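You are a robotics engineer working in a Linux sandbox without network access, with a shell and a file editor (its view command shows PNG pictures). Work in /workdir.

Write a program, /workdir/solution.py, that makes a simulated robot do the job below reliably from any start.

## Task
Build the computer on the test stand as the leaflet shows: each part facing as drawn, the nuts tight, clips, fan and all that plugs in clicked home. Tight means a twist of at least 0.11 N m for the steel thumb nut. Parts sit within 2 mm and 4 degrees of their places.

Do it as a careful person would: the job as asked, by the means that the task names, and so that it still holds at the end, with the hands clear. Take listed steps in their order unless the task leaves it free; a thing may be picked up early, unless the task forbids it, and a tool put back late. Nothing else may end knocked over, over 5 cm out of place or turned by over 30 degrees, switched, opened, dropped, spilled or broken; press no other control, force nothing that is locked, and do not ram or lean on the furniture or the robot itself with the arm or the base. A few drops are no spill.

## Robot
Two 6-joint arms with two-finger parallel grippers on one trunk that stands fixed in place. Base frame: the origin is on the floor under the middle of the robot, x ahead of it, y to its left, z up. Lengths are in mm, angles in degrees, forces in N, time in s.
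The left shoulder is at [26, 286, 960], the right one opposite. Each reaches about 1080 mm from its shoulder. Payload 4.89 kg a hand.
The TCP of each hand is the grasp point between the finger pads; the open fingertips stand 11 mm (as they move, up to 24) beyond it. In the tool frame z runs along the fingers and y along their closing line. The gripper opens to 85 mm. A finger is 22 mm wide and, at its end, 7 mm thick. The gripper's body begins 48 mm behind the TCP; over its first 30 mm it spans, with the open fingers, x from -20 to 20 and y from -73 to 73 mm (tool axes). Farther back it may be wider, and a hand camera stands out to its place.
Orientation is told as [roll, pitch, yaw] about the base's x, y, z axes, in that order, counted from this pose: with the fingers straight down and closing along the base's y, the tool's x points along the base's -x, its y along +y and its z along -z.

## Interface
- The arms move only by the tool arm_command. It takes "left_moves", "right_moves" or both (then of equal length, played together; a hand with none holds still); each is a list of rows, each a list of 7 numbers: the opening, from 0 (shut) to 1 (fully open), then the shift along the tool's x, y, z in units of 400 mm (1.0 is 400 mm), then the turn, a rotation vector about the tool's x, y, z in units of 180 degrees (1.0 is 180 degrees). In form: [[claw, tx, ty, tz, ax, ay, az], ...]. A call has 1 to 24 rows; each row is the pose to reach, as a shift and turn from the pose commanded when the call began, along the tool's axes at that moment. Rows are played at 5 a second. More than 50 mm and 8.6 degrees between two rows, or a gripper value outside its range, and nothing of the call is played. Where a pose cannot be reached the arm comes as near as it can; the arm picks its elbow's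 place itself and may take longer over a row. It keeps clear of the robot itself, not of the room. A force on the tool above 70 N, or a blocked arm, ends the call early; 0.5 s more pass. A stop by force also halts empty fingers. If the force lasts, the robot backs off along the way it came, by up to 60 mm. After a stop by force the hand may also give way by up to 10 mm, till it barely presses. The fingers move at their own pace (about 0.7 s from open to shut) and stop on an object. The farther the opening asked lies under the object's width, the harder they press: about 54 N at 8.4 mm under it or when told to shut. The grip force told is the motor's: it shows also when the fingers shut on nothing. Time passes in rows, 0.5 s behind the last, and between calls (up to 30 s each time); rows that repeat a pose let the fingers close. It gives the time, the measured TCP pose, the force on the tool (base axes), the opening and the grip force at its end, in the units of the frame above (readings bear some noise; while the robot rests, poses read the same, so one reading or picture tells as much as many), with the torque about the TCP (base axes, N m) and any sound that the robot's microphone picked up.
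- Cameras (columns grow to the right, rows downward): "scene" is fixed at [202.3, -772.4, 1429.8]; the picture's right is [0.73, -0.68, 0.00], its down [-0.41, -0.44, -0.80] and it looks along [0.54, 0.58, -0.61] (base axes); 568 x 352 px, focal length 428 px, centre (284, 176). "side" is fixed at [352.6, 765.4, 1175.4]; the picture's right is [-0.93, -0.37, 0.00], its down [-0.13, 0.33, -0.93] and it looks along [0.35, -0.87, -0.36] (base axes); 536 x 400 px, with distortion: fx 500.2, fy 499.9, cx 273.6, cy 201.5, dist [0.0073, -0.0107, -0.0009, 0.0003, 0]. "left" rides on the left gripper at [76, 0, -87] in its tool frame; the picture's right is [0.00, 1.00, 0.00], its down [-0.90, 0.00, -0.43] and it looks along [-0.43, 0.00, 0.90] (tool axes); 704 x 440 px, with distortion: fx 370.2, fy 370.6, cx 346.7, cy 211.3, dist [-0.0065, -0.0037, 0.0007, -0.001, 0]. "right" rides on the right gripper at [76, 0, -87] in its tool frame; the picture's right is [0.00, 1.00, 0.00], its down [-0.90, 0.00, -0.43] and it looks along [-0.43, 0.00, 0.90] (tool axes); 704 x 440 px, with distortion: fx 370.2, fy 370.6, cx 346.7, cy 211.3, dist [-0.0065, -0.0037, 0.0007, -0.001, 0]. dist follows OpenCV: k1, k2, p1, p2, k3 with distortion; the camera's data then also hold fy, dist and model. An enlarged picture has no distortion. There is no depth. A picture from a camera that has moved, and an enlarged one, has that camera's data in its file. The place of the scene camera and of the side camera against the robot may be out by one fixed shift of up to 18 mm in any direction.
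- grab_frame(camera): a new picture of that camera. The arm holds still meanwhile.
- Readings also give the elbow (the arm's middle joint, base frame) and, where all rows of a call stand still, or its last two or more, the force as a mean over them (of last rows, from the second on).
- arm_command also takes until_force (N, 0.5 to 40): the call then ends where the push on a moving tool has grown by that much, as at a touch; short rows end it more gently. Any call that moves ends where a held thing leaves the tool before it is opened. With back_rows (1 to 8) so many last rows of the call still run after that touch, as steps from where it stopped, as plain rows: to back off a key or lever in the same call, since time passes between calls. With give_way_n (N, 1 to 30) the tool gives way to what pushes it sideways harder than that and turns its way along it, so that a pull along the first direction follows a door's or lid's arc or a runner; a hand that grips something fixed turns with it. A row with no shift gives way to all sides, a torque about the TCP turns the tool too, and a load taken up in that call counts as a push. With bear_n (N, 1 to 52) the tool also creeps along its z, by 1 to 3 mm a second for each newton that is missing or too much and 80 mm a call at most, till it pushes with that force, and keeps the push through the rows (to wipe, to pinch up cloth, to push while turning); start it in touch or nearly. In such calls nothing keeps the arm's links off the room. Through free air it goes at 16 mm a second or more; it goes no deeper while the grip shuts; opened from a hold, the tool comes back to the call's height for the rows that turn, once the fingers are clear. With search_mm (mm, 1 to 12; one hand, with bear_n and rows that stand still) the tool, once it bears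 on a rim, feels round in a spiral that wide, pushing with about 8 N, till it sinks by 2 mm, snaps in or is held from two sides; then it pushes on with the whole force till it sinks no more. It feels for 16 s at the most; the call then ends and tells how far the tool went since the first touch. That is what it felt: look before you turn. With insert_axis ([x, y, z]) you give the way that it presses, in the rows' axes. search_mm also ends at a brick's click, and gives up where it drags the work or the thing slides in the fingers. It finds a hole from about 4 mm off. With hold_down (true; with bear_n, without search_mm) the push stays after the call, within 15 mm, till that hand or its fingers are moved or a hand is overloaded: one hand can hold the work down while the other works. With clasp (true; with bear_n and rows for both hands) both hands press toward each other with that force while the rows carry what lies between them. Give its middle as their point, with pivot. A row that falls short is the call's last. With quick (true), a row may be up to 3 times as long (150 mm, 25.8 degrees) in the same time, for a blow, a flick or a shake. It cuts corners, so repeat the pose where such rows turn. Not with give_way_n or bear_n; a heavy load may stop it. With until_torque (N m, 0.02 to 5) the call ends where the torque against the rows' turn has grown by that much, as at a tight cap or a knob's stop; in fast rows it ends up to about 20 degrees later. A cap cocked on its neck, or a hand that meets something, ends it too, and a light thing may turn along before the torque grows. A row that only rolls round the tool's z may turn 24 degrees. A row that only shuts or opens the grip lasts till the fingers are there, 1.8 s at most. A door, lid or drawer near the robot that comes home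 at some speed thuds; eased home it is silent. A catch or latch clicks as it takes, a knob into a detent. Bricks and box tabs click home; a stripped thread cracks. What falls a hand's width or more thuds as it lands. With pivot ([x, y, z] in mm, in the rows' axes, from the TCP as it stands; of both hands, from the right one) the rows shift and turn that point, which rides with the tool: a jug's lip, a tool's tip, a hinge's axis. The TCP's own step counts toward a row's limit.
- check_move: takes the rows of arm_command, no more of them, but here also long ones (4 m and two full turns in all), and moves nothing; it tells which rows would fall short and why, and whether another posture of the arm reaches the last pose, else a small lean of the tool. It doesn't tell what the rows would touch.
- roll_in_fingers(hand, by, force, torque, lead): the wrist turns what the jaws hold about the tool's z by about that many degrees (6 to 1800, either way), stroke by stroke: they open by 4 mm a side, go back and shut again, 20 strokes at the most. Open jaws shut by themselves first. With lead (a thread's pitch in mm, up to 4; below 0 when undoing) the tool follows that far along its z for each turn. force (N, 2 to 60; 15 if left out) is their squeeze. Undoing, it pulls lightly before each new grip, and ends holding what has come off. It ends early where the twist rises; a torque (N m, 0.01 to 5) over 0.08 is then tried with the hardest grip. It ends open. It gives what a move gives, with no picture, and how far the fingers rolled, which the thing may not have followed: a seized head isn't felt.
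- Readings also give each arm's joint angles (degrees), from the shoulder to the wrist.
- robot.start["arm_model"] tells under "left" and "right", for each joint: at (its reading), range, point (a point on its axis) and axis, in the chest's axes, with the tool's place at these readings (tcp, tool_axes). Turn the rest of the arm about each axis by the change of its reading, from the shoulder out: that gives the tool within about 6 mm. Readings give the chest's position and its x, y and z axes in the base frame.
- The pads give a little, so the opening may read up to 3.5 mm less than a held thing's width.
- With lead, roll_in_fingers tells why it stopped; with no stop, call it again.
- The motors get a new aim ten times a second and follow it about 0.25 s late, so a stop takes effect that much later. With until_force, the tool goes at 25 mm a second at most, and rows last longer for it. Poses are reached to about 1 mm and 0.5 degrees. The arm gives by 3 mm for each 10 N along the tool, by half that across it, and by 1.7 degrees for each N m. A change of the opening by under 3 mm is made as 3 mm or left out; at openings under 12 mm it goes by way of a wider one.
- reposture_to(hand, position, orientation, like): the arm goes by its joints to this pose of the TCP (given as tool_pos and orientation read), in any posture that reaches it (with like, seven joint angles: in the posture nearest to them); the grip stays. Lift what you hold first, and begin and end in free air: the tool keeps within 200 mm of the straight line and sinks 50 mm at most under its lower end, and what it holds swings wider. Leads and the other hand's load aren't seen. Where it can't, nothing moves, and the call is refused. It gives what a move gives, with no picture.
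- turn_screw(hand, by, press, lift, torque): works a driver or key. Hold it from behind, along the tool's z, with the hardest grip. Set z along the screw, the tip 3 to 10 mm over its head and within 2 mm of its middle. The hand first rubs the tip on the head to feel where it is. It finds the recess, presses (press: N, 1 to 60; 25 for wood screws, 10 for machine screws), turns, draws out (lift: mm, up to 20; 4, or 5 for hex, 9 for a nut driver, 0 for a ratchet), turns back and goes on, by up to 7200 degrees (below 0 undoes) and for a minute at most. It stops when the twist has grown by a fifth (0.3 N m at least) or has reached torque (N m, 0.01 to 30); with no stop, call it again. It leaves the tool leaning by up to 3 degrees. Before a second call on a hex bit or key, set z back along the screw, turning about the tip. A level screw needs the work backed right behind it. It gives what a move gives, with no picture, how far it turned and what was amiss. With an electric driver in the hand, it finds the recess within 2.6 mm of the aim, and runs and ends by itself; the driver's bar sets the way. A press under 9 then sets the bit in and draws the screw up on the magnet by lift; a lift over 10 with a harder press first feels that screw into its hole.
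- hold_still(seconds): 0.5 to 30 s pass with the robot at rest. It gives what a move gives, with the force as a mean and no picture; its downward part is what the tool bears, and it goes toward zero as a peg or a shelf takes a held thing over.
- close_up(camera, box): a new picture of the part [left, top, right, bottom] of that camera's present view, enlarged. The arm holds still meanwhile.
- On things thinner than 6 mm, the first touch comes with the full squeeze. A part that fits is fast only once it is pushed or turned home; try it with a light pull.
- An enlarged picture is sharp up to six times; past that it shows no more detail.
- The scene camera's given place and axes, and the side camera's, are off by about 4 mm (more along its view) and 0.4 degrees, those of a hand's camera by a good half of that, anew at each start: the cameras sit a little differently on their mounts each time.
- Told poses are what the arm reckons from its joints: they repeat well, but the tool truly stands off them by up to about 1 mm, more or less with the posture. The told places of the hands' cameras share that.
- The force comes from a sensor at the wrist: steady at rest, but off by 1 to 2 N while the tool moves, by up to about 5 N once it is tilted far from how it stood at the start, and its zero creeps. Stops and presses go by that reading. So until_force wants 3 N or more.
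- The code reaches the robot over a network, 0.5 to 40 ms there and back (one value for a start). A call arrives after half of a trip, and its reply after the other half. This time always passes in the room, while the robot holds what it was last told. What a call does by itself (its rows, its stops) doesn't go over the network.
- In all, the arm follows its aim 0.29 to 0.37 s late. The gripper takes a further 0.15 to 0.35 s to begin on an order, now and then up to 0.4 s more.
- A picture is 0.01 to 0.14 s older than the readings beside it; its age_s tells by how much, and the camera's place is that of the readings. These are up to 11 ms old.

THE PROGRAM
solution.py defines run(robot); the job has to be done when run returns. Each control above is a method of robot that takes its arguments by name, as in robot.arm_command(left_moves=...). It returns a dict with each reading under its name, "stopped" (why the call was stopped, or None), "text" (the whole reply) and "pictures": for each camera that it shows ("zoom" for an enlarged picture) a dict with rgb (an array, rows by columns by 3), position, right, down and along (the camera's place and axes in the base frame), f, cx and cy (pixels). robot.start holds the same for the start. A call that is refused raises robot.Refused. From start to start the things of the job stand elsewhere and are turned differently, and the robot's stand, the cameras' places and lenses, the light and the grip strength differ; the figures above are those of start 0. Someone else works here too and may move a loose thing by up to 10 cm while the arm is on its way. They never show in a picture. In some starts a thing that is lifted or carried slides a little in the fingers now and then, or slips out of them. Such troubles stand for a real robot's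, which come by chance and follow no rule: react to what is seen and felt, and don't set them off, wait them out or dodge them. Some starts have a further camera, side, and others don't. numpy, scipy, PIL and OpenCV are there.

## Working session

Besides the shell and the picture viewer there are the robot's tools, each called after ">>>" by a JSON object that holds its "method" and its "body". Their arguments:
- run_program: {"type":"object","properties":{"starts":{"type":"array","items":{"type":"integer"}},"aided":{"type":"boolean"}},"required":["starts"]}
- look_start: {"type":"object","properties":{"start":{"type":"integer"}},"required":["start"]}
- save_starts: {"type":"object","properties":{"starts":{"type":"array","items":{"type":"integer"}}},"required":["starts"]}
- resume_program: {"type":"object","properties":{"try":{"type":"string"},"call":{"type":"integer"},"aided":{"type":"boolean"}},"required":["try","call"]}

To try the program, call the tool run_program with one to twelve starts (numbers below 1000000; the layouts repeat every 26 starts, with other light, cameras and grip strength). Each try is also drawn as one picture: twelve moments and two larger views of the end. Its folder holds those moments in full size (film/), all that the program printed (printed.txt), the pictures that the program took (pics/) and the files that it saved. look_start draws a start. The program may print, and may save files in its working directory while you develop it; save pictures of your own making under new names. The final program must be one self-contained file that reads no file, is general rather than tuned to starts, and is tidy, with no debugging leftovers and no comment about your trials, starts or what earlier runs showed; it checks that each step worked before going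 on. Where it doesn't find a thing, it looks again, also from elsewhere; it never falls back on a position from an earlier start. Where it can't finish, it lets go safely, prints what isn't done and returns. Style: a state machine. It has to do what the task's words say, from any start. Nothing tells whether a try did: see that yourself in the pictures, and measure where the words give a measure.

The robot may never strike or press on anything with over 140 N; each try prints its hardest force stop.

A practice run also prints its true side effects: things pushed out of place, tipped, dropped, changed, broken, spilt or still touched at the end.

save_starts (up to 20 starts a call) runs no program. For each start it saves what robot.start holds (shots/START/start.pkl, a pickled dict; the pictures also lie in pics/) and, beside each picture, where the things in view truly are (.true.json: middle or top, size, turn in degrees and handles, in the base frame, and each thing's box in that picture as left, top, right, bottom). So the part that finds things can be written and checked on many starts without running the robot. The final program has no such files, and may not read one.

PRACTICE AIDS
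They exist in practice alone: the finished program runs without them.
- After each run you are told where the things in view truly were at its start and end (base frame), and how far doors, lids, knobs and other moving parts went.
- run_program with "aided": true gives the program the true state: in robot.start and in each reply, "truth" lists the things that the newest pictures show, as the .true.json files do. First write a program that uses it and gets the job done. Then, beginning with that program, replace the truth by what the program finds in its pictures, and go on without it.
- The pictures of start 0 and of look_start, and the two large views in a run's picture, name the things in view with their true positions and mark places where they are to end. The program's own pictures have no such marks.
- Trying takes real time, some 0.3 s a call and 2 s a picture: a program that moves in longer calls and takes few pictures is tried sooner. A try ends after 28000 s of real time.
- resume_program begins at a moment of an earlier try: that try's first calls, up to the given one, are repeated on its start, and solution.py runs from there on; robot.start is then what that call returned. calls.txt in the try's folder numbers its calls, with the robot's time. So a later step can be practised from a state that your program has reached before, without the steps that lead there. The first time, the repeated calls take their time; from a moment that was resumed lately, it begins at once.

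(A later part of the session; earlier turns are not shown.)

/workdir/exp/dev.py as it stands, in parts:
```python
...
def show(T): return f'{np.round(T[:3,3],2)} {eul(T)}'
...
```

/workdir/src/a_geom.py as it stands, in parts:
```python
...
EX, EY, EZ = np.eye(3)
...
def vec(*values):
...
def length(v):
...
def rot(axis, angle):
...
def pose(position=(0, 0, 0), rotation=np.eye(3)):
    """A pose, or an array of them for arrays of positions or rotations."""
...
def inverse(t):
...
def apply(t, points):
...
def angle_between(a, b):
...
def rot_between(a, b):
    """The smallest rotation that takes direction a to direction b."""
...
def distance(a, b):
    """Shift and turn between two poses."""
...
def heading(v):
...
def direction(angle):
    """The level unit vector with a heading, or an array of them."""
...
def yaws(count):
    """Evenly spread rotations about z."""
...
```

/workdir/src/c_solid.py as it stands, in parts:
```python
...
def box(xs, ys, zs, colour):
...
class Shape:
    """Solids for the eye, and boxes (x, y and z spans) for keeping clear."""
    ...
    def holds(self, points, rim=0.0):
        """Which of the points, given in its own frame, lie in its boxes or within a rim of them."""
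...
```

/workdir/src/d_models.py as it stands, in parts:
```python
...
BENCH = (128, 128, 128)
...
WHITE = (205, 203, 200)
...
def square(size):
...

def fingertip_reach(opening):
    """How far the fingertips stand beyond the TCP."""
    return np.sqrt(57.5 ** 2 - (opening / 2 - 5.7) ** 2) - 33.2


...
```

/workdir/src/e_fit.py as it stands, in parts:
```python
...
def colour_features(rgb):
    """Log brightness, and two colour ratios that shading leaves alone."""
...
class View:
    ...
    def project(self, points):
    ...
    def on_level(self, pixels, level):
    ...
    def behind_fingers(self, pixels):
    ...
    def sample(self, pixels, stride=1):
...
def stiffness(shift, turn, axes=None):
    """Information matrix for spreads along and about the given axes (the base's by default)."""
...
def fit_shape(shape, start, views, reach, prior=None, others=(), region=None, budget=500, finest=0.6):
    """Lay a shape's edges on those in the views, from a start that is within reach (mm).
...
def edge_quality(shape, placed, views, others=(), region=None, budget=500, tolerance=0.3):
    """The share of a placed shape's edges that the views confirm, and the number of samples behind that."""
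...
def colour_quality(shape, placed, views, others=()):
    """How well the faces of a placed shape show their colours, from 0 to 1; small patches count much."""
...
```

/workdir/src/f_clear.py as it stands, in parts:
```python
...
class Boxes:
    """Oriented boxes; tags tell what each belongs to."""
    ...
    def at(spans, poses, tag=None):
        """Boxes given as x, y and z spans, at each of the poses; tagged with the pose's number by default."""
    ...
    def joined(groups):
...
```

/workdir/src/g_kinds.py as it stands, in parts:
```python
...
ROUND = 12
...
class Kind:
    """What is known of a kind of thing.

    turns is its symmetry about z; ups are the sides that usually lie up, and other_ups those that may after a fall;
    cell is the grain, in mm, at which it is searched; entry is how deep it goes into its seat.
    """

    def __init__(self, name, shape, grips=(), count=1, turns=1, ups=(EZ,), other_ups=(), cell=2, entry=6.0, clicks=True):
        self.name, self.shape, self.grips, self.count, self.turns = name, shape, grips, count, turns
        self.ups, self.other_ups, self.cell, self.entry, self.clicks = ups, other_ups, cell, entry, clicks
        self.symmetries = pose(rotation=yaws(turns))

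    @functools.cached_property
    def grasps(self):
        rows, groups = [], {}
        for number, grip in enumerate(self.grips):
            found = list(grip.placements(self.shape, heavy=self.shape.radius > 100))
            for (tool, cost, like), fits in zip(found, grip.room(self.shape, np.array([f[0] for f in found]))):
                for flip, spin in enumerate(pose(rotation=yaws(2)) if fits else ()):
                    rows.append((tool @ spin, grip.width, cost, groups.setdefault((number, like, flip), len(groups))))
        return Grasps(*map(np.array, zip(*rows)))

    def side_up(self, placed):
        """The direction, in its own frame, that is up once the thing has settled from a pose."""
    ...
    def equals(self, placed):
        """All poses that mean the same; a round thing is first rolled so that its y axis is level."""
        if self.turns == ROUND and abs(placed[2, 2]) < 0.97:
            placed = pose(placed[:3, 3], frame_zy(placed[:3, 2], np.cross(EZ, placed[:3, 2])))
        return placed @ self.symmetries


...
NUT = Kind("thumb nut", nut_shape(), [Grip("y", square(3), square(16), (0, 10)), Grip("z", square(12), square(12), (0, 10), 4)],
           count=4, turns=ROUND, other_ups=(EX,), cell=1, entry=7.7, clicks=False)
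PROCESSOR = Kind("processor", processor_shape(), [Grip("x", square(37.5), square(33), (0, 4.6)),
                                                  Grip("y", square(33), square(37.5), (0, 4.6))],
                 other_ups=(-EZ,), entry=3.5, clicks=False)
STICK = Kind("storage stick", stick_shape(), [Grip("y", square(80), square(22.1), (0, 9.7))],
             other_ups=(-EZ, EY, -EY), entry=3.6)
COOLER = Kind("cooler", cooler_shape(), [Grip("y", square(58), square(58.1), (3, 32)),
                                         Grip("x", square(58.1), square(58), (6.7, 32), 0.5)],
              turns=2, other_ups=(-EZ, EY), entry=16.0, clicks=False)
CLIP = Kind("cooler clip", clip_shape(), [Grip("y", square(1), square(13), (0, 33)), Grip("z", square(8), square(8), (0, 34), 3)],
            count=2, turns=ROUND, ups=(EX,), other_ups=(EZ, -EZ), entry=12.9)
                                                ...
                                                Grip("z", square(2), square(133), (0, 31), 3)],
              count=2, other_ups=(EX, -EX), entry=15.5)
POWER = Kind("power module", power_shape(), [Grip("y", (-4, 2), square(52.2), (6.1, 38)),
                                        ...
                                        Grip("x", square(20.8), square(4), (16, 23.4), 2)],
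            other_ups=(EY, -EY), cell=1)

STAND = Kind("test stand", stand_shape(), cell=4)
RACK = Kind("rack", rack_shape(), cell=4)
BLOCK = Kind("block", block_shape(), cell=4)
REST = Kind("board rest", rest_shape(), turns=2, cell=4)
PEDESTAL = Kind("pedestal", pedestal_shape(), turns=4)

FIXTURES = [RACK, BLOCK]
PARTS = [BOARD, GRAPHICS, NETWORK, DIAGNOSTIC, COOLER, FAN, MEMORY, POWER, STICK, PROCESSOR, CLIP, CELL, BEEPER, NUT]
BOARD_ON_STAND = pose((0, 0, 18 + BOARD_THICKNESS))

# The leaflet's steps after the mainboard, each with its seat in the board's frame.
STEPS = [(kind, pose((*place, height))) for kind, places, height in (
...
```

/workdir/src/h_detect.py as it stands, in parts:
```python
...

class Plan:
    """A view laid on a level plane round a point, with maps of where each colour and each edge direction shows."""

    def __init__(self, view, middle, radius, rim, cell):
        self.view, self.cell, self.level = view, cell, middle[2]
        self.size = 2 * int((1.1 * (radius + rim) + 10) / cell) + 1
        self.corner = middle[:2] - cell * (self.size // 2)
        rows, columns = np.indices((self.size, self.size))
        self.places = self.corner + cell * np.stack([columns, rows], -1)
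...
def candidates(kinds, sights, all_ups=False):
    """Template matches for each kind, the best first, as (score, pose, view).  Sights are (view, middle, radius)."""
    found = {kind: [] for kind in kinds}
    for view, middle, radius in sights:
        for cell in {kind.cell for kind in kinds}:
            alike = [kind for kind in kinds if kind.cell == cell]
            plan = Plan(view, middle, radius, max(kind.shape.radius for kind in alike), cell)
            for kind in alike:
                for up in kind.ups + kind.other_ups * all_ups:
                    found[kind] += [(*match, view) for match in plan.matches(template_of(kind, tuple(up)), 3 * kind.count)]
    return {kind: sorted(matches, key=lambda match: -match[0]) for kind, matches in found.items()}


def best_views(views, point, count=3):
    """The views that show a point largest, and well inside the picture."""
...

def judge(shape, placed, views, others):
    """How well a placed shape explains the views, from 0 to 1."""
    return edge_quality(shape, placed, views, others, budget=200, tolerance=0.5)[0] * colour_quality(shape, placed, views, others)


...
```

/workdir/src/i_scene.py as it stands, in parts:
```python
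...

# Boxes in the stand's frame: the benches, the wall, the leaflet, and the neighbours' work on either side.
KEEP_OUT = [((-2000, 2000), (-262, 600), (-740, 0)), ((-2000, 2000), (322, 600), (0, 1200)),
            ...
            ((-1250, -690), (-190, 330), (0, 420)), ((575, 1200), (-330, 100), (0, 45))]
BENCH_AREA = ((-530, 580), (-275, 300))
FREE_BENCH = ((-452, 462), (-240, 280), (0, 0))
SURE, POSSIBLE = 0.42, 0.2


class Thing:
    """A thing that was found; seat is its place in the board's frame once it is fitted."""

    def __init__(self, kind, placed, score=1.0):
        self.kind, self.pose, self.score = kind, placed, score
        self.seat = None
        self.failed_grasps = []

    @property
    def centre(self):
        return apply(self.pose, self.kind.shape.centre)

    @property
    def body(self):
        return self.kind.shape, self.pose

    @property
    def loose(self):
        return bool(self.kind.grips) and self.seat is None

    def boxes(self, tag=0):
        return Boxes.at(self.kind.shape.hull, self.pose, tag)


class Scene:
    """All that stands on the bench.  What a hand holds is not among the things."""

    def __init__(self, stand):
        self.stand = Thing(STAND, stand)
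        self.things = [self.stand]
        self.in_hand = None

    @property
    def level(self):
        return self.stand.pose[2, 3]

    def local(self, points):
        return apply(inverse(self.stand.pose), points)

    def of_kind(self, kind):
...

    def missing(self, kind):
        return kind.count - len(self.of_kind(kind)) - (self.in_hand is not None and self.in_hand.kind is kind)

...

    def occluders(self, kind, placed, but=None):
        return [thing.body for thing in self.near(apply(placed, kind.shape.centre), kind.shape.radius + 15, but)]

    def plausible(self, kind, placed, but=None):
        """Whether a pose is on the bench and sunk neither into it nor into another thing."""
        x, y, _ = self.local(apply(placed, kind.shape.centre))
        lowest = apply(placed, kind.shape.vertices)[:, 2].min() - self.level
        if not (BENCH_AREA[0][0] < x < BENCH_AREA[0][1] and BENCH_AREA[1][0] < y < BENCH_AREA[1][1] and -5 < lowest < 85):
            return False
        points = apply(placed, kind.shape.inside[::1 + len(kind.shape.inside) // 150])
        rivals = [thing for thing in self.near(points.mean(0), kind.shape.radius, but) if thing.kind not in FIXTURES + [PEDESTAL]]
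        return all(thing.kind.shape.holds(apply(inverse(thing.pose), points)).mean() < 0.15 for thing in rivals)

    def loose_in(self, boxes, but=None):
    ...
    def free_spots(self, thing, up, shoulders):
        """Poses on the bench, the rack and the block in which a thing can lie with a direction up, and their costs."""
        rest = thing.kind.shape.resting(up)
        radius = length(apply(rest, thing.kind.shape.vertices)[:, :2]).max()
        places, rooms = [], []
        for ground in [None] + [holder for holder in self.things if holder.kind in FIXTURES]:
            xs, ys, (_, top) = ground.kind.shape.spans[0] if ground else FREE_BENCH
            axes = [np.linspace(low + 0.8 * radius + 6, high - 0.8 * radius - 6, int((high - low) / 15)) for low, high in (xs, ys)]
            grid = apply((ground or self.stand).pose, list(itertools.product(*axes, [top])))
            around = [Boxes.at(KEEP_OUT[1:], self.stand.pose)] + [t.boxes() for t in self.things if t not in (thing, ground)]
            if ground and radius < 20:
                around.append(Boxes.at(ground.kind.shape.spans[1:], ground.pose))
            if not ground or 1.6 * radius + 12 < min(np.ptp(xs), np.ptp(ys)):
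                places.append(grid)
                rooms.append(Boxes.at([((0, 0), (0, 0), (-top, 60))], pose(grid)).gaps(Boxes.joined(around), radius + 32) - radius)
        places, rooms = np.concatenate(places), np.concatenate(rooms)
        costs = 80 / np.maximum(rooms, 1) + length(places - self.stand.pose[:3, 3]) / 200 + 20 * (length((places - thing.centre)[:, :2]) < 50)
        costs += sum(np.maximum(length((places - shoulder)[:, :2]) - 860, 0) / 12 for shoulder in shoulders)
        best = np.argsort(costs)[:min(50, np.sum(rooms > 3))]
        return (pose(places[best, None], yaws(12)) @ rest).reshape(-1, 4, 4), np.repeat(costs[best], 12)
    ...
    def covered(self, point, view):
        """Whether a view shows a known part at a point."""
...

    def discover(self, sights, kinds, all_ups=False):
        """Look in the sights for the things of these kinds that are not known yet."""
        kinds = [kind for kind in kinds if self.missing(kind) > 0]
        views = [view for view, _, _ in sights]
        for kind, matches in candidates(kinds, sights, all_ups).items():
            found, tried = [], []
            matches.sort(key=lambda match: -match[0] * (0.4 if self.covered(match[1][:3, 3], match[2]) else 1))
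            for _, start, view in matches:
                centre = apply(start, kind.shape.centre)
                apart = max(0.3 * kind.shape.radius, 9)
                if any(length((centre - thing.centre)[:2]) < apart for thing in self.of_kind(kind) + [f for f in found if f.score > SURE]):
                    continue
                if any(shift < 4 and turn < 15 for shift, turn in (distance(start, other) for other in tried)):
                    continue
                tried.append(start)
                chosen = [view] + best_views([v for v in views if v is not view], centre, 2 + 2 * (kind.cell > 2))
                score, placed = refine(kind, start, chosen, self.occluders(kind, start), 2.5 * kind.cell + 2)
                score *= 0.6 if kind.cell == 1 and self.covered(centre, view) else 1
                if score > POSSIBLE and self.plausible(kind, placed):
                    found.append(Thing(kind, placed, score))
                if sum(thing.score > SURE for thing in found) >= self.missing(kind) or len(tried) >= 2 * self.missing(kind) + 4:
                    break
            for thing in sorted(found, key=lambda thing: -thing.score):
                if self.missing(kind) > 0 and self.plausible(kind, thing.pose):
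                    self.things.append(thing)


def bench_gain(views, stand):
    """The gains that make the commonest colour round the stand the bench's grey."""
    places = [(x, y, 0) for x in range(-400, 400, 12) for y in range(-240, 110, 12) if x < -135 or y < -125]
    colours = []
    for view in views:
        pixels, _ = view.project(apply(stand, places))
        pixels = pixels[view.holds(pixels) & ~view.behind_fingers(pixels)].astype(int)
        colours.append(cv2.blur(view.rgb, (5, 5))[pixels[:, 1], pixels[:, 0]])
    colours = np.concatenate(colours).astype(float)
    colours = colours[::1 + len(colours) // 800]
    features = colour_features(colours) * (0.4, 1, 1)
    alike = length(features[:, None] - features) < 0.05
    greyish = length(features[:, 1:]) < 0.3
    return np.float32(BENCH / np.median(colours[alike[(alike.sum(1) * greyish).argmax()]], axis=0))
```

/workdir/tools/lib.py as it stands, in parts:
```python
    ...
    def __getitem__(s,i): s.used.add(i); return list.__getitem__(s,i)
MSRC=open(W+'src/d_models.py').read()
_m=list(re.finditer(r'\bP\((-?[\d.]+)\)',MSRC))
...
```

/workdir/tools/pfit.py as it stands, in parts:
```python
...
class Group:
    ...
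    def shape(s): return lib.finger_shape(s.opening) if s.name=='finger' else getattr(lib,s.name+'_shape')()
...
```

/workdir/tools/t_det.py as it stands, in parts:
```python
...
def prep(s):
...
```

View /workdir/v/a.png

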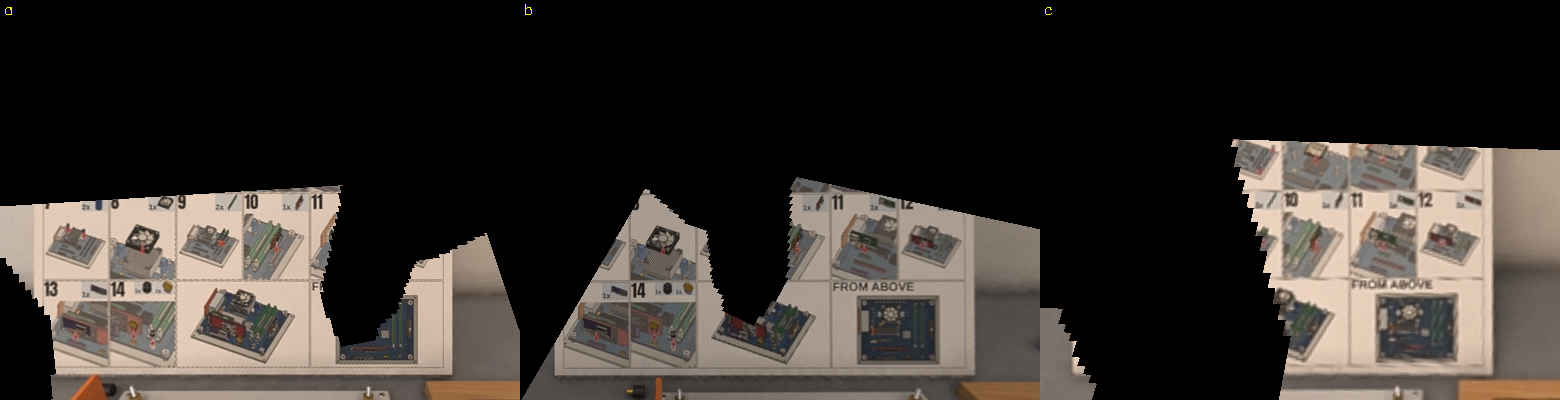

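```bash
cd /workdir; export OMP_NUM_THREADS=1; cat > tools/ed.py <<'E'
def sub(f,a,b,n=1):
    f='/workdir/src/'+f; s=open(f).read(); assert a in s,(f,a); assert n==0 or s.count(a)==n,(f,a,s.count(a)); open(f,'w').write(s.replace(a,b))
def between(f,a,b,new):
    f='/workdir/src/'+f; s=open(f).read(); i=s.index(a); j=len(s) if b is None else s.index(b,i+1); open(f,'w').write(s[:i]+new+s[j:])
E
python - <<'E'
import sys; sys.path.insert(0,'tools')
from ed import *
sub('d_models.py','''def fingertip_reach''','''def leaflet_shape():
    """The leaflet on its backing; its origin is the middle of its lower edge."""
    return Shape([box(square(420), (0, 300), (-4, 0), WHITE)])


def fingertip_reach''')
between('g_kinds.py','''    turns is its symmetry''','''    @functools.cached_property''','''    turns is its symmetry about z; ups are the sides that usually lie up, and other_ups those that may after a fall;
    cell is the grain, in mm, at which it is searched; faint makes up for edges that hardly show;
    entry is how deep it goes into its seat.
    """

    def __init__(self, name, shape, grips=(), count=1, turns=1, ups=(EZ,), other_ups=(), cell=2, faint=1.0, entry=6.0, clicks=True):
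        self.name, self.shape, self.grips, self.count, self.turns = name, shape, grips, count, turns
        self.ups, self.other_ups, self.cell, self.faint, self.entry, self.clicks = ups, other_ups, cell, faint, entry, clicks
        self.symmetries = pose(rotation=yaws(turns))

''')
sub('g_kinds.py',"other_ups=(-EZ,), entry=3.5","other_ups=(-EZ,), faint=1.7, entry=3.5")
sub('g_kinds.py',"other_ups=(EX, -EX), entry=15.5","other_ups=(EX, -EX), faint=2.0, entry=15.5")
sub('g_kinds.py',"other_ups=(EY, -EY), cell=1)","other_ups=(EY, -EY), cell=1, faint=1.4)")
sub('g_kinds.py',"FIXTURES = [RACK, BLOCK]","LEAFLET = Kind(\"leaflet\", leaflet_shape())\n\nFIXTURES = [RACK, BLOCK, REST]")
sub('g_kinds.py',"turns=4)\n\nLEAFLET","turns=4)\nLEAFLET")
sub('g_kinds.py',"BOARD_THICKNESS))\n","BOARD_THICKNESS))\nLEAFLET_BY_STAND = pose((-5, 122, 0), rot(EX, 59.6))\n")
sub('g_kinds.py','''        return placed @ self.symmetries''','''        if self is NUT and placed[2, 2] < 0.5:
            flipped = placed @ pose(2 * self.shape.centre, rot(EY, 180))
            return np.concatenate([side @ self.symmetries for side in (placed, flipped) if side[2, 2] > -0.5])
        return placed @ self.symmetries''')
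sub('h_detect.py',"class Plan:","class TopView:")
sub('h_detect.py',"plan = Plan(view","top = TopView(view")
sub('h_detect.py',"in plan.matches","in top.matches")
between('h_detect.py','def judge',None,'''def judge(kind, placed, views, others):
    """How well a placed thing explains the views, from 0 to about 1."""
    edges = edge_quality(kind.shape, placed, views, others, budget=200, tolerance=0.5)[0]
    return kind.faint * edges * colour_quality(kind.shape, placed, views, others)


def spun(kind, placed, spin):
    """A pose turned about the thing's middle by a rotation given in its own frame."""
    return placed @ pose(kind.shape.centre - spin @ kind.shape.centre, spin)


def look_alikes(kind, placed):
    """The other ways round that have nearly the outline of a pose."""
    spins = [rot(axis, 180) for axis in (EX, EY, EZ)[:0 if kind is NUT else 1 if kind.turns > 1 else 3]]
    return [spun(kind, placed, spin) for spin in spins + [rot(EZ, 90), rot(EZ, -90)] * (kind is PROCESSOR)]


def near_misses(kind, placed):
    """The poses that a fit may have just missed: levelled, and shifted by one fin."""
    level = spun(kind, placed, rot_between(kind.side_up(placed), placed[2, :3]))
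    pitch = EX * 3.55 if kind is COOLER else EY * 4 if kind is STICK else None
    return [level] + ([] if pitch is None else [level @ pose(pitch), level @ pose(-pitch)])


def refine(kind, start, views, others, reach, thorough=False):
    """Fit a kind to views from a rough pose, trying the other ways round, too.  Gives (score, pose)."""
    lean, budget, finest = 12 if kind.grips else 0.3, 250 if thorough else 120, 0.6 if thorough else 1.0

    def rated(placed):
        usual = min(angle_between(placed[:3, :3] @ up, EZ) for up in kind.ups) < 50 or kind.turns == ROUND
        return judge(kind, placed, views, others) * (1.0 if usual else 0.8), placed

    def fitted(placed, within):
        prior = placed, stiffness((3 * within, 3 * within, 12 if kind.grips else 1), (lean, lean, 10))
        return rated(fit_shape(kind.shape, placed, views, within, prior, others, budget=budget, finest=finest).pose)

    def best_of(results):
        return max(results, key=lambda result: result[0])

    best = fitted(start, reach)
    if best[0] > 0.08:
        rivals = sorted(map(rated, look_alikes(kind, best[1])), key=lambda result: -result[0])[:1 + thorough]
        best = best_of([best] + [fitted(placed, 2) for score, placed in rivals if score > 0.6 * best[0]])
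        best = best_of([best] + [fitted(placed, 2.5) for placed in near_misses(kind, best[1]) * thorough])
    return best


def hole_contrasts(placed, views):
    """For a clip's two ends, how much darker the middle is than the rim; not a number for an end that does not show."""
    ring, contrasts = direction(np.arange(0, 360, 30)), []
    for height, outward in ((0, -EZ), (34, EZ)):
        view = min(views, key=lambda v: angle_between(placed[:3, :3] @ outward, v.position - placed[:3, 3]))
        middle, rim = (np.median(view.sample(view.project(apply(placed, ring * radius + EZ * height))[0])[:, 0]) for radius in (1.3, 4.3))
        shows = angle_between(placed[:3, :3] @ outward, view.position - placed[:3, 3]) < 72
        contrasts.append(rim - middle if shows else np.nan)
    return vec(*contrasts)


def clip_way_round(placed, views):
    """A clip's pose with its hole at the end that shows one."""
    lower, upper = np.nan_to_num(hole_contrasts(placed, views), nan=0.15)
    return placed if lower >= upper else spun(CLIP, placed, rot(EX, 180))
''')
between('i_scene.py','# Boxes in the stand','BENCH_AREA','''# Boxes in the stand's frame: the benches, the wall, the leaflet's prop, and the neighbours' work on either side.
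KEEP_OUT = [((-2000, 2000), (-262, 600), (-740, 0)), ((-2000, 2000), (322, 600), (0, 1200)),
            ((-215, 205), (160, 330), (0, 55)), ((-215, 205), (215, 330), (0, 150)),
            ((-1200, -535), (-230, 330), (0, 55)), ((-1200, -600), (120, 330), (0, 280)),
            ((-1250, -690), (-190, 330), (0, 420)), ((575, 1200), (-330, 100), (0, 45))]
''')
between('i_scene.py','class Thing','    def local','''class Thing:
    """A thing that was found; seat is its place once it is fitted."""

    def __init__(self, kind, placed, score=1.0):
        self.kind, self.pose, self.score = kind, placed, score
        self.seat, self.held = None, False
        self.failed_grasps, self.moves = [], 0

    @property
    def centre(self):
        return apply(self.pose, self.kind.shape.centre)

    @property
    def body(self):
        return self.kind.shape, self.pose

    @property
    def loose(self):
        return bool(self.kind.grips) and self.seat is None and not self.held

    def boxes(self):
        return Boxes.at(self.kind.shape.hull, self.pose)


class Scene:
    """All that is known to be on the bench or in a hand, and the places at which a sighting proved false."""

    def __init__(self, stand):
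        self.stand, self.leaflet = Thing(STAND, stand), Thing(LEAFLET, stand @ LEAFLET_BY_STAND)
        self.things = [self.stand, self.leaflet]
        self.false_sightings = []

    @property
    def level(self):
        return self.stand.pose[2, 3]

''')
between('i_scene.py','    def missing','    def occluders','''    def missing(self, kind, score=0.0):
        """How many of a kind are not known with at least that score."""
        return kind.count - sum(thing.score >= score for thing in self.of_kind(kind))

    def near(self, point, gap, but=None):
        """The things, not in a hand, that may come within a gap of a point."""
        return [thing for thing in self.things
                if thing is not but and not thing.held and length(thing.centre - point) < gap + thing.kind.shape.radius]

    def obstacles(self, but=()):
        return Boxes.joined([Boxes.at(KEEP_OUT, self.stand.pose)] + [t.boxes() for t in self.things if t not in but and not t.held])

''')
sub('i_scene.py','''        rivals = [thing for thing in self.near(points.mean(0), kind.shape.radius, but) if thing.kind not in FIXTURES + [PEDESTAL]]
''','''        rivals = [thing for thing in self.near(points.mean(0), kind.shape.radius, but)
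                  if kind in FIXTURES or thing.kind not in FIXTURES + [PEDESTAL]]
''')
sub('i_scene.py',"for holder in self.things if holder.kind in FIXTURES]","for holder in self.things if holder.kind in (RACK, BLOCK)]")
sub('i_scene.py',"for t in self.things if t not in (thing, ground)]","for t in self.things if t not in (thing, ground)]")
between('i_scene.py','    def discover','def bench_gain','''    def discover(self, sights, kinds, all_ups=False):
        """Look in the sights for the things of these kinds that are not known for sure."""
        views = [view for view, _, _ in sights]
        for kind, matches in candidates([kind for kind in kinds if self.missing(kind, SURE) > 0], sights, all_ups).items():
            wanted, apart = self.missing(kind, SURE), max(0.3 * kind.shape.radius, 9)
            known = [thing.centre for thing in self.of_kind(kind) if thing.score >= SURE and not thing.held]
            known += [place for false_kind, place in self.false_sightings if false_kind is kind]
            found, tried = [thing for thing in self.of_kind(kind) if thing.score < SURE], []
            self.things = [thing for thing in self.things if thing not in found]
            matches.sort(key=lambda match: -match[0] * (0.4 if self.covered(match[1][:3, 3], match[2]) else 1))
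            for _, start, view in matches:
                centre = apply(start, kind.shape.centre)
                sure = [thing.centre for thing in found if thing.score >= SURE]
                if len(sure) >= wanted or len(tried) >= 2 * wanted + 5:
                    break
                if any(length((centre - place)[:2]) < apart for place in known + sure):
                    continue
                if any(shift < 4 and turn < 15 for shift, turn in (distance(start, other) for other in tried)):
                    continue
                tried.append(start)
                chosen = [view] + best_views([v for v in views if v is not view], centre, 2 + 2 * (kind.cell > 2))
                score, placed = refine(kind, start, chosen, self.occluders(kind, start), 2.5 * kind.cell + 2)
                score *= 0.6 if kind.cell == 1 and self.covered(centre, view) else 1
                if score > POSSIBLE and self.plausible(kind, placed):
                    found.append(Thing(kind, placed, score))
            for thing in sorted(found, key=lambda thing: -thing.score):
                if self.missing(kind) > 0 and self.plausible(kind, thing.pose):
                    self.things.append(thing)

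    def relocate(self, thing, views):
        """Fit a loose thing exactly to close views.  Tells whether it is there."""
        kind, others = thing.kind, self.occluders(thing.kind, thing.pose, thing)
        best = refine(kind, thing.pose, views, others, 7, thorough=True)
        if best[0] < 0.55:
            ground = thing.centre * (1, 1, 0) + EZ * max(apply(thing.pose, kind.shape.vertices)[:, 2].min(), self.level)
            matches = candidates([kind], [(view, ground, 12 + 0.5 * kind.shape.radius) for view in views], True)[kind]
            tries = [refine(kind, start, views, others, 2.5 * kind.cell + 2) for _, start, _ in matches[:4]]
            for _, start in sorted(tries, key=lambda result: -result[0])[:2]:
                best = max(best, refine(kind, start, views, others, 2, thorough=True), key=lambda result: result[0])
        if best[0] < POSSIBLE or not self.plausible(kind, best[1], thing):
            return False
        thing.score, thing.pose = max(best[0], SURE), clip_way_round(best[1], views) if kind is CLIP else best[1]
        return True

    def fit_leaflet(self, views):
        prior = self.leaflet.pose, stiffness((15, 5, 0.3), (0.3, 0.2, 2), self.stand.pose)
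        self.leaflet.pose = fit_shape(LEAFLET.shape, self.leaflet.pose, views, 16, prior, budget=100, finest=2).pose


def find_stand(views):
    """The stand's pose in pictures from high above, or None."""
    sights = [(view, view.on_level(view.centre, USUAL_BENCH_HEIGHT), 420) for view in views]
    results = []
    for _, start, view in candidates([STAND], sights)[STAND][:5]:
        chosen = [view] + best_views([v for v in views if v is not view], start[:3, 3], 2)
        placed = fit_shape(STAND.shape, start, chosen, 16, (start, stiffness(30, (0.3, 0.3, 10))), budget=200, finest=3).pose
        results.append((judge(STAND, placed, chosen, ()), placed))
    score, placed = max(results, key=lambda result: result[0], default=(0, None))
    return placed if score > POSSIBLE else None


''')
sub('i_scene.py',"SURE, POSSIBLE","USUAL_BENCH_HEIGHT = 740.0\nSURE, POSSIBLE")
between('i_scene.py','def bench_gain',None,'''def bench_gain(views, stand=None):
    """The gains that make the commonest greyish colour, round the stand if that is known, the bench's grey."""
    places = [(x, y, 0) for x in range(-400, 400, 12) for y in range(-240, 110, 12) if x < -135 or y < -125]
    colours = []
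    for view in views:
        pixels = np.mgrid[:view.width:9, :view.height:9].reshape(2, -1).T if stand is None else view.project(apply(stand, places))[0]
        pixels = pixels[view.holds(pixels) & ~view.behind_fingers(pixels)].astype(int)
        colours.append(cv2.blur(view.rgb, (5, 5))[pixels[:, 1], pixels[:, 0]])
    colours = np.concatenate(colours).astype(float)
    colours = colours[::1 + len(colours) // 800]
    features = colour_features(colours) * (0.4, 1, 1)
    alike = length(features[:, None] - features) < 0.05
    greyish = length(features[:, 1:]) < 0.3
    return np.float32(BENCH / np.median(colours[alike[(alike.sum(1) * greyish).argmax()]], axis=0))
''')
E
cat > tools/t_stand.py <<'E'
from t_det import *
for s in map(int,sys.argv[1:]):
    d=prep(s); V=[v for v in d['views'] if v.tag.startswith('high')]; out=[]
    for h in('left','right'):
        H=[v for v in V if v.hand==h]; g0=H[0].gain; g=bench_gain(H); out.append(np.round(g/g0,2))
        for v in H: v.gain=g*float(sys.argv[0] and 1.25)
    t=time.process_time(); p=find_stand(V); sc=Scene(d['stand']); sc.fit_leaflet([v for v,_,_ in d['sights']]); L=inverse(d['stand'])@sc.leaflet.pose
    print(s,*out,None if p is None else np.round(distance(p,d['stand']),1),None if p is None else round(judge(STAND,p,best_views(V,p[:3,3]),()),2),'leaf',np.round(L[:3,3]),round(heading(L[:3,0]),1),round(time.process_time()-t,1))
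E
cd tools; python t_stand.py $(seq 0 25)
```

```text
0 [0.61 0.61 0.62] [0.62 0.64 0.66] [2.2 0.3] 0.76 leaf [ -5. 122.  -0.] -0.0 0.7
1 [0.69 0.72 0.75] [0.64 0.66 0.7 ] [4.  0.1] 0.72 leaf [ -5. 122.  -0.] -0.0 0.7
2 [0.63 0.65 0.65] [0.59 0.61 0.63] [1.5 0. ] 0.63 leaf [ -5. 122.   0.] 0.0 0.7
3 [0.62 0.64 0.64] [0.63 0.65 0.66] [1.7 0.5] 0.7 leaf [ -5. 122.   0.] 0.0 0.7
4 [0.64 0.67 0.69] [0.62 0.65 0.68] [3.  0.2] 0.71 leaf [ -5. 122.   0.] 0.0 0.7
5 [0.62 0.64 0.66] [0.64 0.66 0.69] [3.5 0.4] 0.53 leaf [ -5. 122.   0.] 0.0 0.7
6 [0.59 0.6  0.61] [0.6  0.61 0.64] [3.9 0.3] 0.75 leaf [ -5. 122.   0.] -0.0 0.7
7 [0.58 0.6  0.61] [0.62 0.64 0.67] [3.3 0.7] 0.51 leaf [ -5. 122.   0.] -0.0 0.6
8 [0.64 0.67 0.69] [0.66 0.69 0.73] [2.5 0.1] 0.73 leaf [ -5. 122.  -0.] -0.0 0.7
9 [0.57 0.59 0.61] [0.49 0.51 0.54] [1.4 0.2] 0.56 leaf [ 10. 129.  -0.] -0.0 0.7
10 [0.66 0.68 0.71] [0.58 0.6  0.62] [3.  0.4] 0.56 leaf [ -5. 122.   0.] 0.0 0.7
11 [0.59 0.6  0.63] [0.62 0.65 0.68] [2.3 0.2] 0.59 leaf [ -5. 122.   0.] 0.0 0.6
12 [0.68 0.7  0.72] [0.63 0.65 0.68] [6.8 0.1] 0.75 leaf [ -5. 122.   0.] -0.0 0.7
13 [0.59 0.61 0.63] [0.62 0.64 0.68] [1.7 0.4] 0.61 leaf [ -5. 122.   0.] -0.0 0.7
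14 [0.63 0.65 0.66] [0.56 0.58 0.61] [4.  0.1] 0.58 leaf [ -5. 122.   0.] 0.0 0.7
15 [0.69 0.7  0.73] [0.7  0.72 0.76] [1.  0.1] 0.53 leaf [ -5. 122.   0.] -0.0 0.7
16 [0.65 0.66 0.68] [0.61 0.63 0.66] [1.2 0.4] 0.64 leaf [ -5. 122.   0.] -0.0 0.7
17 [0.6  0.63 0.65] [0.64 0.67 0.69] [5.9 0.1] 0.69 leaf [ -5. 122.   0.] -0.0 0.7
18 [0.67 0.68 0.69] [0.7  0.71 0.75] [3.  0.6] 0.53 leaf [ -5. 122.  -0.] 0.0 0.7
19 [0.59 0.61 0.64] [0.56 0.58 0.6 ] [3.9 0.3] 0.55 leaf [ -5. 122.   0.] 0.0 0.7
20 [0.78 0.8  0.82] [0.61 0.64 0.65] [1.9 0.3] 0.66 leaf [ -5. 122.   0.] 0.0 0.7
21 [0.63 0.65 0.66] [0.61 0.63 0.67] [2.5 0.3] 0.45 leaf [ -5. 122.   0.] -0.0 0.7
22 [0.59 0.6  0.62] [0.61 0.63 0.66] [1.8 0.4] 0.43 leaf [ -5. 122.   0.] -0.0 0.7
23 [0.63 0.65 0.67] [0.63 0.66 0.69] [3.5 0.1] 0.7 leaf [ -5. 122.   0.] -0.0 0.7
24 [0.69 0.69 0.7 ] [0.59 0.6  0.62] [4.3 0.2] 0.62 leaf [ -5. 122.  -0.] 0.0 0.8
25 [0.71 0.74 0.76] [0.58 0.6  0.63] [3.8 0.2] 0.65 leaf [ -5. 122.   0.] 0.0 0.7
```

```bash
cd /workdir; ls; wc -l src/*.py; cat src/a_geom.py src/b_kin.py
```

```text
exp
old
pics
runs
shots
solution.py
src
start0
tools
v
   134 src/a_geom.py
    76 src/b_kin.py
   129 src/c_solid.py
   234 src/d_models.py
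   298 src/e_fit.py
    85 src/f_clear.py
   164 src/g_kinds.py
   211 src/h_detect.py
   204 src/i_scene.py
   128 src/j_arm.py
    97 src/k_travel.py
    31 src/l_calib.py
   235 src/m_plan.py
  2026 total
import functools
import itertools
import math

import cv2
import numpy as np
from scipy import ndimage
from scipy.spatial import ConvexHull
from scipy.spatial.transform import Rotation

# ----------------------------------------------------------------------------
# Geometry.  Poses are 4x4 matrices; lengths are in mm and angles in degrees.
# ----------------------------------------------------------------------------

EX, EY, EZ = np.eye(3)
FINGERS_DOWN = np.diag([-1.0, 1.0, -1.0])


def vec(*values):
    return np.array(values, float)


def length(v):
    return np.sqrt(np.einsum("...k,...k", v, v))


def unit(v):
    return v / np.maximum(length(v), 1e-12)[..., None]


def dot(a, b):
    return np.einsum("...k,...k", a, b)[..., None]


def rot_from_vector(v):
    """Rotation matrix of a rotation vector given in degrees."""
    return cv2.Rodrigues(np.radians(np.asarray(v, float)))[0]


def rot_vector(rotation):
    """Rotation vector, in degrees, of a rotation matrix."""
    return Rotation.from_matrix(rotation[:3, :3]).as_rotvec(degrees=True)


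def rot(axis, angle):
    return rot_from_vector(unit(axis) * angle)


def pose(position=(0, 0, 0), rotation=np.eye(3)):
    """A pose, or an array of them for arrays of positions or rotations."""
    t = np.zeros(np.broadcast_shapes(np.shape(position)[:-1], np.shape(rotation)[:-2]) + (4, 4))
    t[..., :3, :3], t[..., :3, 3], t[..., 3, 3] = rotation, position, 1
    return t


def inverse(t):
    return pose(-t[:3, :3].T @ t[:3, 3], t[:3, :3].T)


def apply(t, points):
    return np.asarray(points, float) @ t[:3, :3].T + t[:3, 3]


def shifted(t, offset):
    """The pose moved by an offset given in the parent frame."""
    return pose(t[..., :3, 3] + offset, t[..., :3, :3])


def backed(tool, way):
    """The tool's pose drawn back along its fingers."""
    return shifted(tool, -way * tool[..., :3, 2])


def turned(t, axis, angle, point=None):
    """The pose turned about an axis of the parent frame through a point (its own origin by default)."""
    point = t[:3, 3] if point is None else np.asarray(point, float)
    r = rot(axis, angle)
    return pose(point + r @ (t[:3, 3] - point), r @ t[:3, :3])


def frame_zy(z, y):
    """Rotation with the given z axis and a y axis as near to the given one as can be."""
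    z = unit(z)
    x = unit(np.cross(y, z))
    return np.stack([x, np.cross(z, x), np.broadcast_to(z, x.shape)], -1)


def angle_between(a, b):
    return np.degrees(np.arccos(np.clip(np.sum(unit(a) * unit(b), -1), -1, 1)))


def rot_between(a, b):
    """The smallest rotation that takes direction a to direction b."""
    axis = np.cross(a, b)
    if length(axis) < 1e-9:
        axis = np.cross(a, EX if abs(unit(a)[0]) < 0.9 else EY)
    return rot(axis, angle_between(a, b))


def distance(a, b):
    """Shift and turn between two poses."""
    cosine = (np.sum(a[..., :3, :3] * b[..., :3, :3], (-2, -1)) - 1) / 2
    return length(a[..., :3, 3] - b[..., :3, 3]), np.degrees(np.arccos(np.clip(cosine, -1, 1)))


def blend(a, b, share):
    turn = rot_vector(a[:3, :3].T @ b[:3, :3])
    return pose(a[:3, 3] + share * (b[:3, 3] - a[:3, 3]), a[:3, :3] @ rot_from_vector(turn * share))


def line_of_poses(a, b, step, turn_step):
    """Poses from a (left out) to b in even steps."""
    shift, turn = distance(a, b)
    count = max(1, math.ceil(max(shift / step, turn / turn_step) - 1e-9))
    return [blend(a, b, k / count) for k in range(1, count + 1)]


def wrap(angle):
    return (angle + 180.0) % 360.0 - 180.0


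def heading(v):
    return math.degrees(math.atan2(v[1], v[0]))


def direction(angle):
    """The level unit vector with a heading, or an array of them."""
    radians = np.radians(angle)[..., None]
    return EX * np.cos(radians) + EY * np.sin(radians)


def yaws(count):
    """Evenly spread rotations about z."""
    return np.array([rot(EZ, 360.0 * k / count) for k in range(count)])


# ----------------------------------------------------------------------------
# Arm kinematics: base turn, three parallel joints and a wrist.
# ----------------------------------------------------------------------------

class Kinematics:
    """Closed-form kinematics of one arm, in the posture family that the arm starts in."""

    def __init__(self, model, chest):
        moving = [0, 1, 3, 4, 5, 6]
        points = apply(chest, np.array(model["point"])[moving])
        axes = np.array(model["axis"])[moving] @ chest[:3, :3].T
        tcp = apply(chest, model["tcp"])
        self.limits = np.array(model["range"], float)[moving]
        self.limits[2, 0], self.limits[4, 0] = 10.0, 12.0
        self.base = points[0]
        self.mirror = 1.0 if axes[0][2] > 0 else -1.0
        across = unit(axes[1])

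        def in_plane(a, b):
            return float(np.linalg.norm((b - a) - across * ((b - a) @ across)))

        self.upper = in_plane(points[1], points[2])
        self.fore = in_plane(points[2], points[3])
        self.offset = abs(float((points[4] - points[0]) @ across))
        self.wrist = abs(float((points[5] - points[4]) @ axes[4]))
        self.hand = abs(float((tcp - points[4]) @ axes[5]))

    def _frame(self, turn, pitch):
        """The arm plane's normal, and the directions along and across the last link in that plane."""
        out = EX * np.cos(turn) + EY * self.mirror * np.sin(turn)
        inward = -EX * np.sin(turn) + EY * self.mirror * np.cos(turn)
        return out, inward, out * np.cos(pitch) - EZ * np.sin(pitch), -out * np.sin(pitch) - EZ * np.cos(pitch)

    def chain(self, q):
        """Tool poses, and the joint centres from the shoulder to the wrist, for any array of postures."""
        a1, a2, a3, a4, a5, a6 = np.moveaxis(np.radians(q), -1, 0)[..., None]
        out, inward, link, down = self._frame(a1, a2 + a3 - a4)
        elbow = self.base + self.upper * (out * np.sin(a2) + EZ * np.cos(a2))
        first = elbow + self.fore * (out * np.sin(a2 + a3) + EZ * np.cos(a2 + a3))
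        second = first + inward * self.offset
        third = second + link * self.wrist
        z = down * np.sin(a5) + inward * np.cos(a5)
        x = -link * np.cos(a6) + (inward * np.sin(a5) - down * np.cos(a5)) * np.sin(a6)
        return pose(third + z * self.hand, np.stack([x, np.cross(z, x), z], -1)), (elbow, first, second, third, inward)

    def forward(self, q):
        return self.chain(q)[0]

    def solve(self, tools):
        """Joint angles for any array of tool poses; not numbers where out of reach."""
        x, z = tools[..., :3, 0], tools[..., :3, 2]
        third = tools[..., :3, 3] - z * self.hand - self.base
        with np.errstate(invalid="ignore", divide="ignore"):
            a1 = (np.arctan2(self.mirror * third[..., 1], third[..., 0])
                  - np.arcsin(self.offset / np.hypot(third[..., 0], third[..., 1])))[..., None]
            out = self._frame(a1, 0.0)[0]
            pitch = np.arctan2(-dot(z, out), -z[..., 2:])
            _, inward, link, down = self._frame(a1, pitch)
            a5 = np.arccos(np.clip(dot(z, inward), -1, 1))
            a6 = np.arctan2(dot(x, inward * np.sin(a5) - down * np.cos(a5)), -dot(x, link))
            first = third - link * self.wrist
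            reach, height = dot(first, out), first[..., 2:]
            cosine = (reach ** 2 + height ** 2 - self.upper ** 2 - self.fore ** 2) / (2 * self.upper * self.fore)
            a3 = np.arccos(cosine)
        a2 = np.arctan2(reach, height) - np.arctan2(self.fore * np.sin(a3), self.upper + self.fore * cosine)
        return np.degrees(np.concatenate([a1, a2, a3, a2 + a3 - pitch, a5, a6], -1))

    def margin(self, q):
        """Degrees to the nearest joint limit or singular posture; far below 0 out of reach."""
        return np.nan_to_num(np.minimum(q - self.limits[:, 0], self.limits[:, 1] - q).min(-1), nan=-180.0)

    def ease(self, tools):
        """The margin with which tool poses are reached."""
        return self.margin(self.solve(tools))
```

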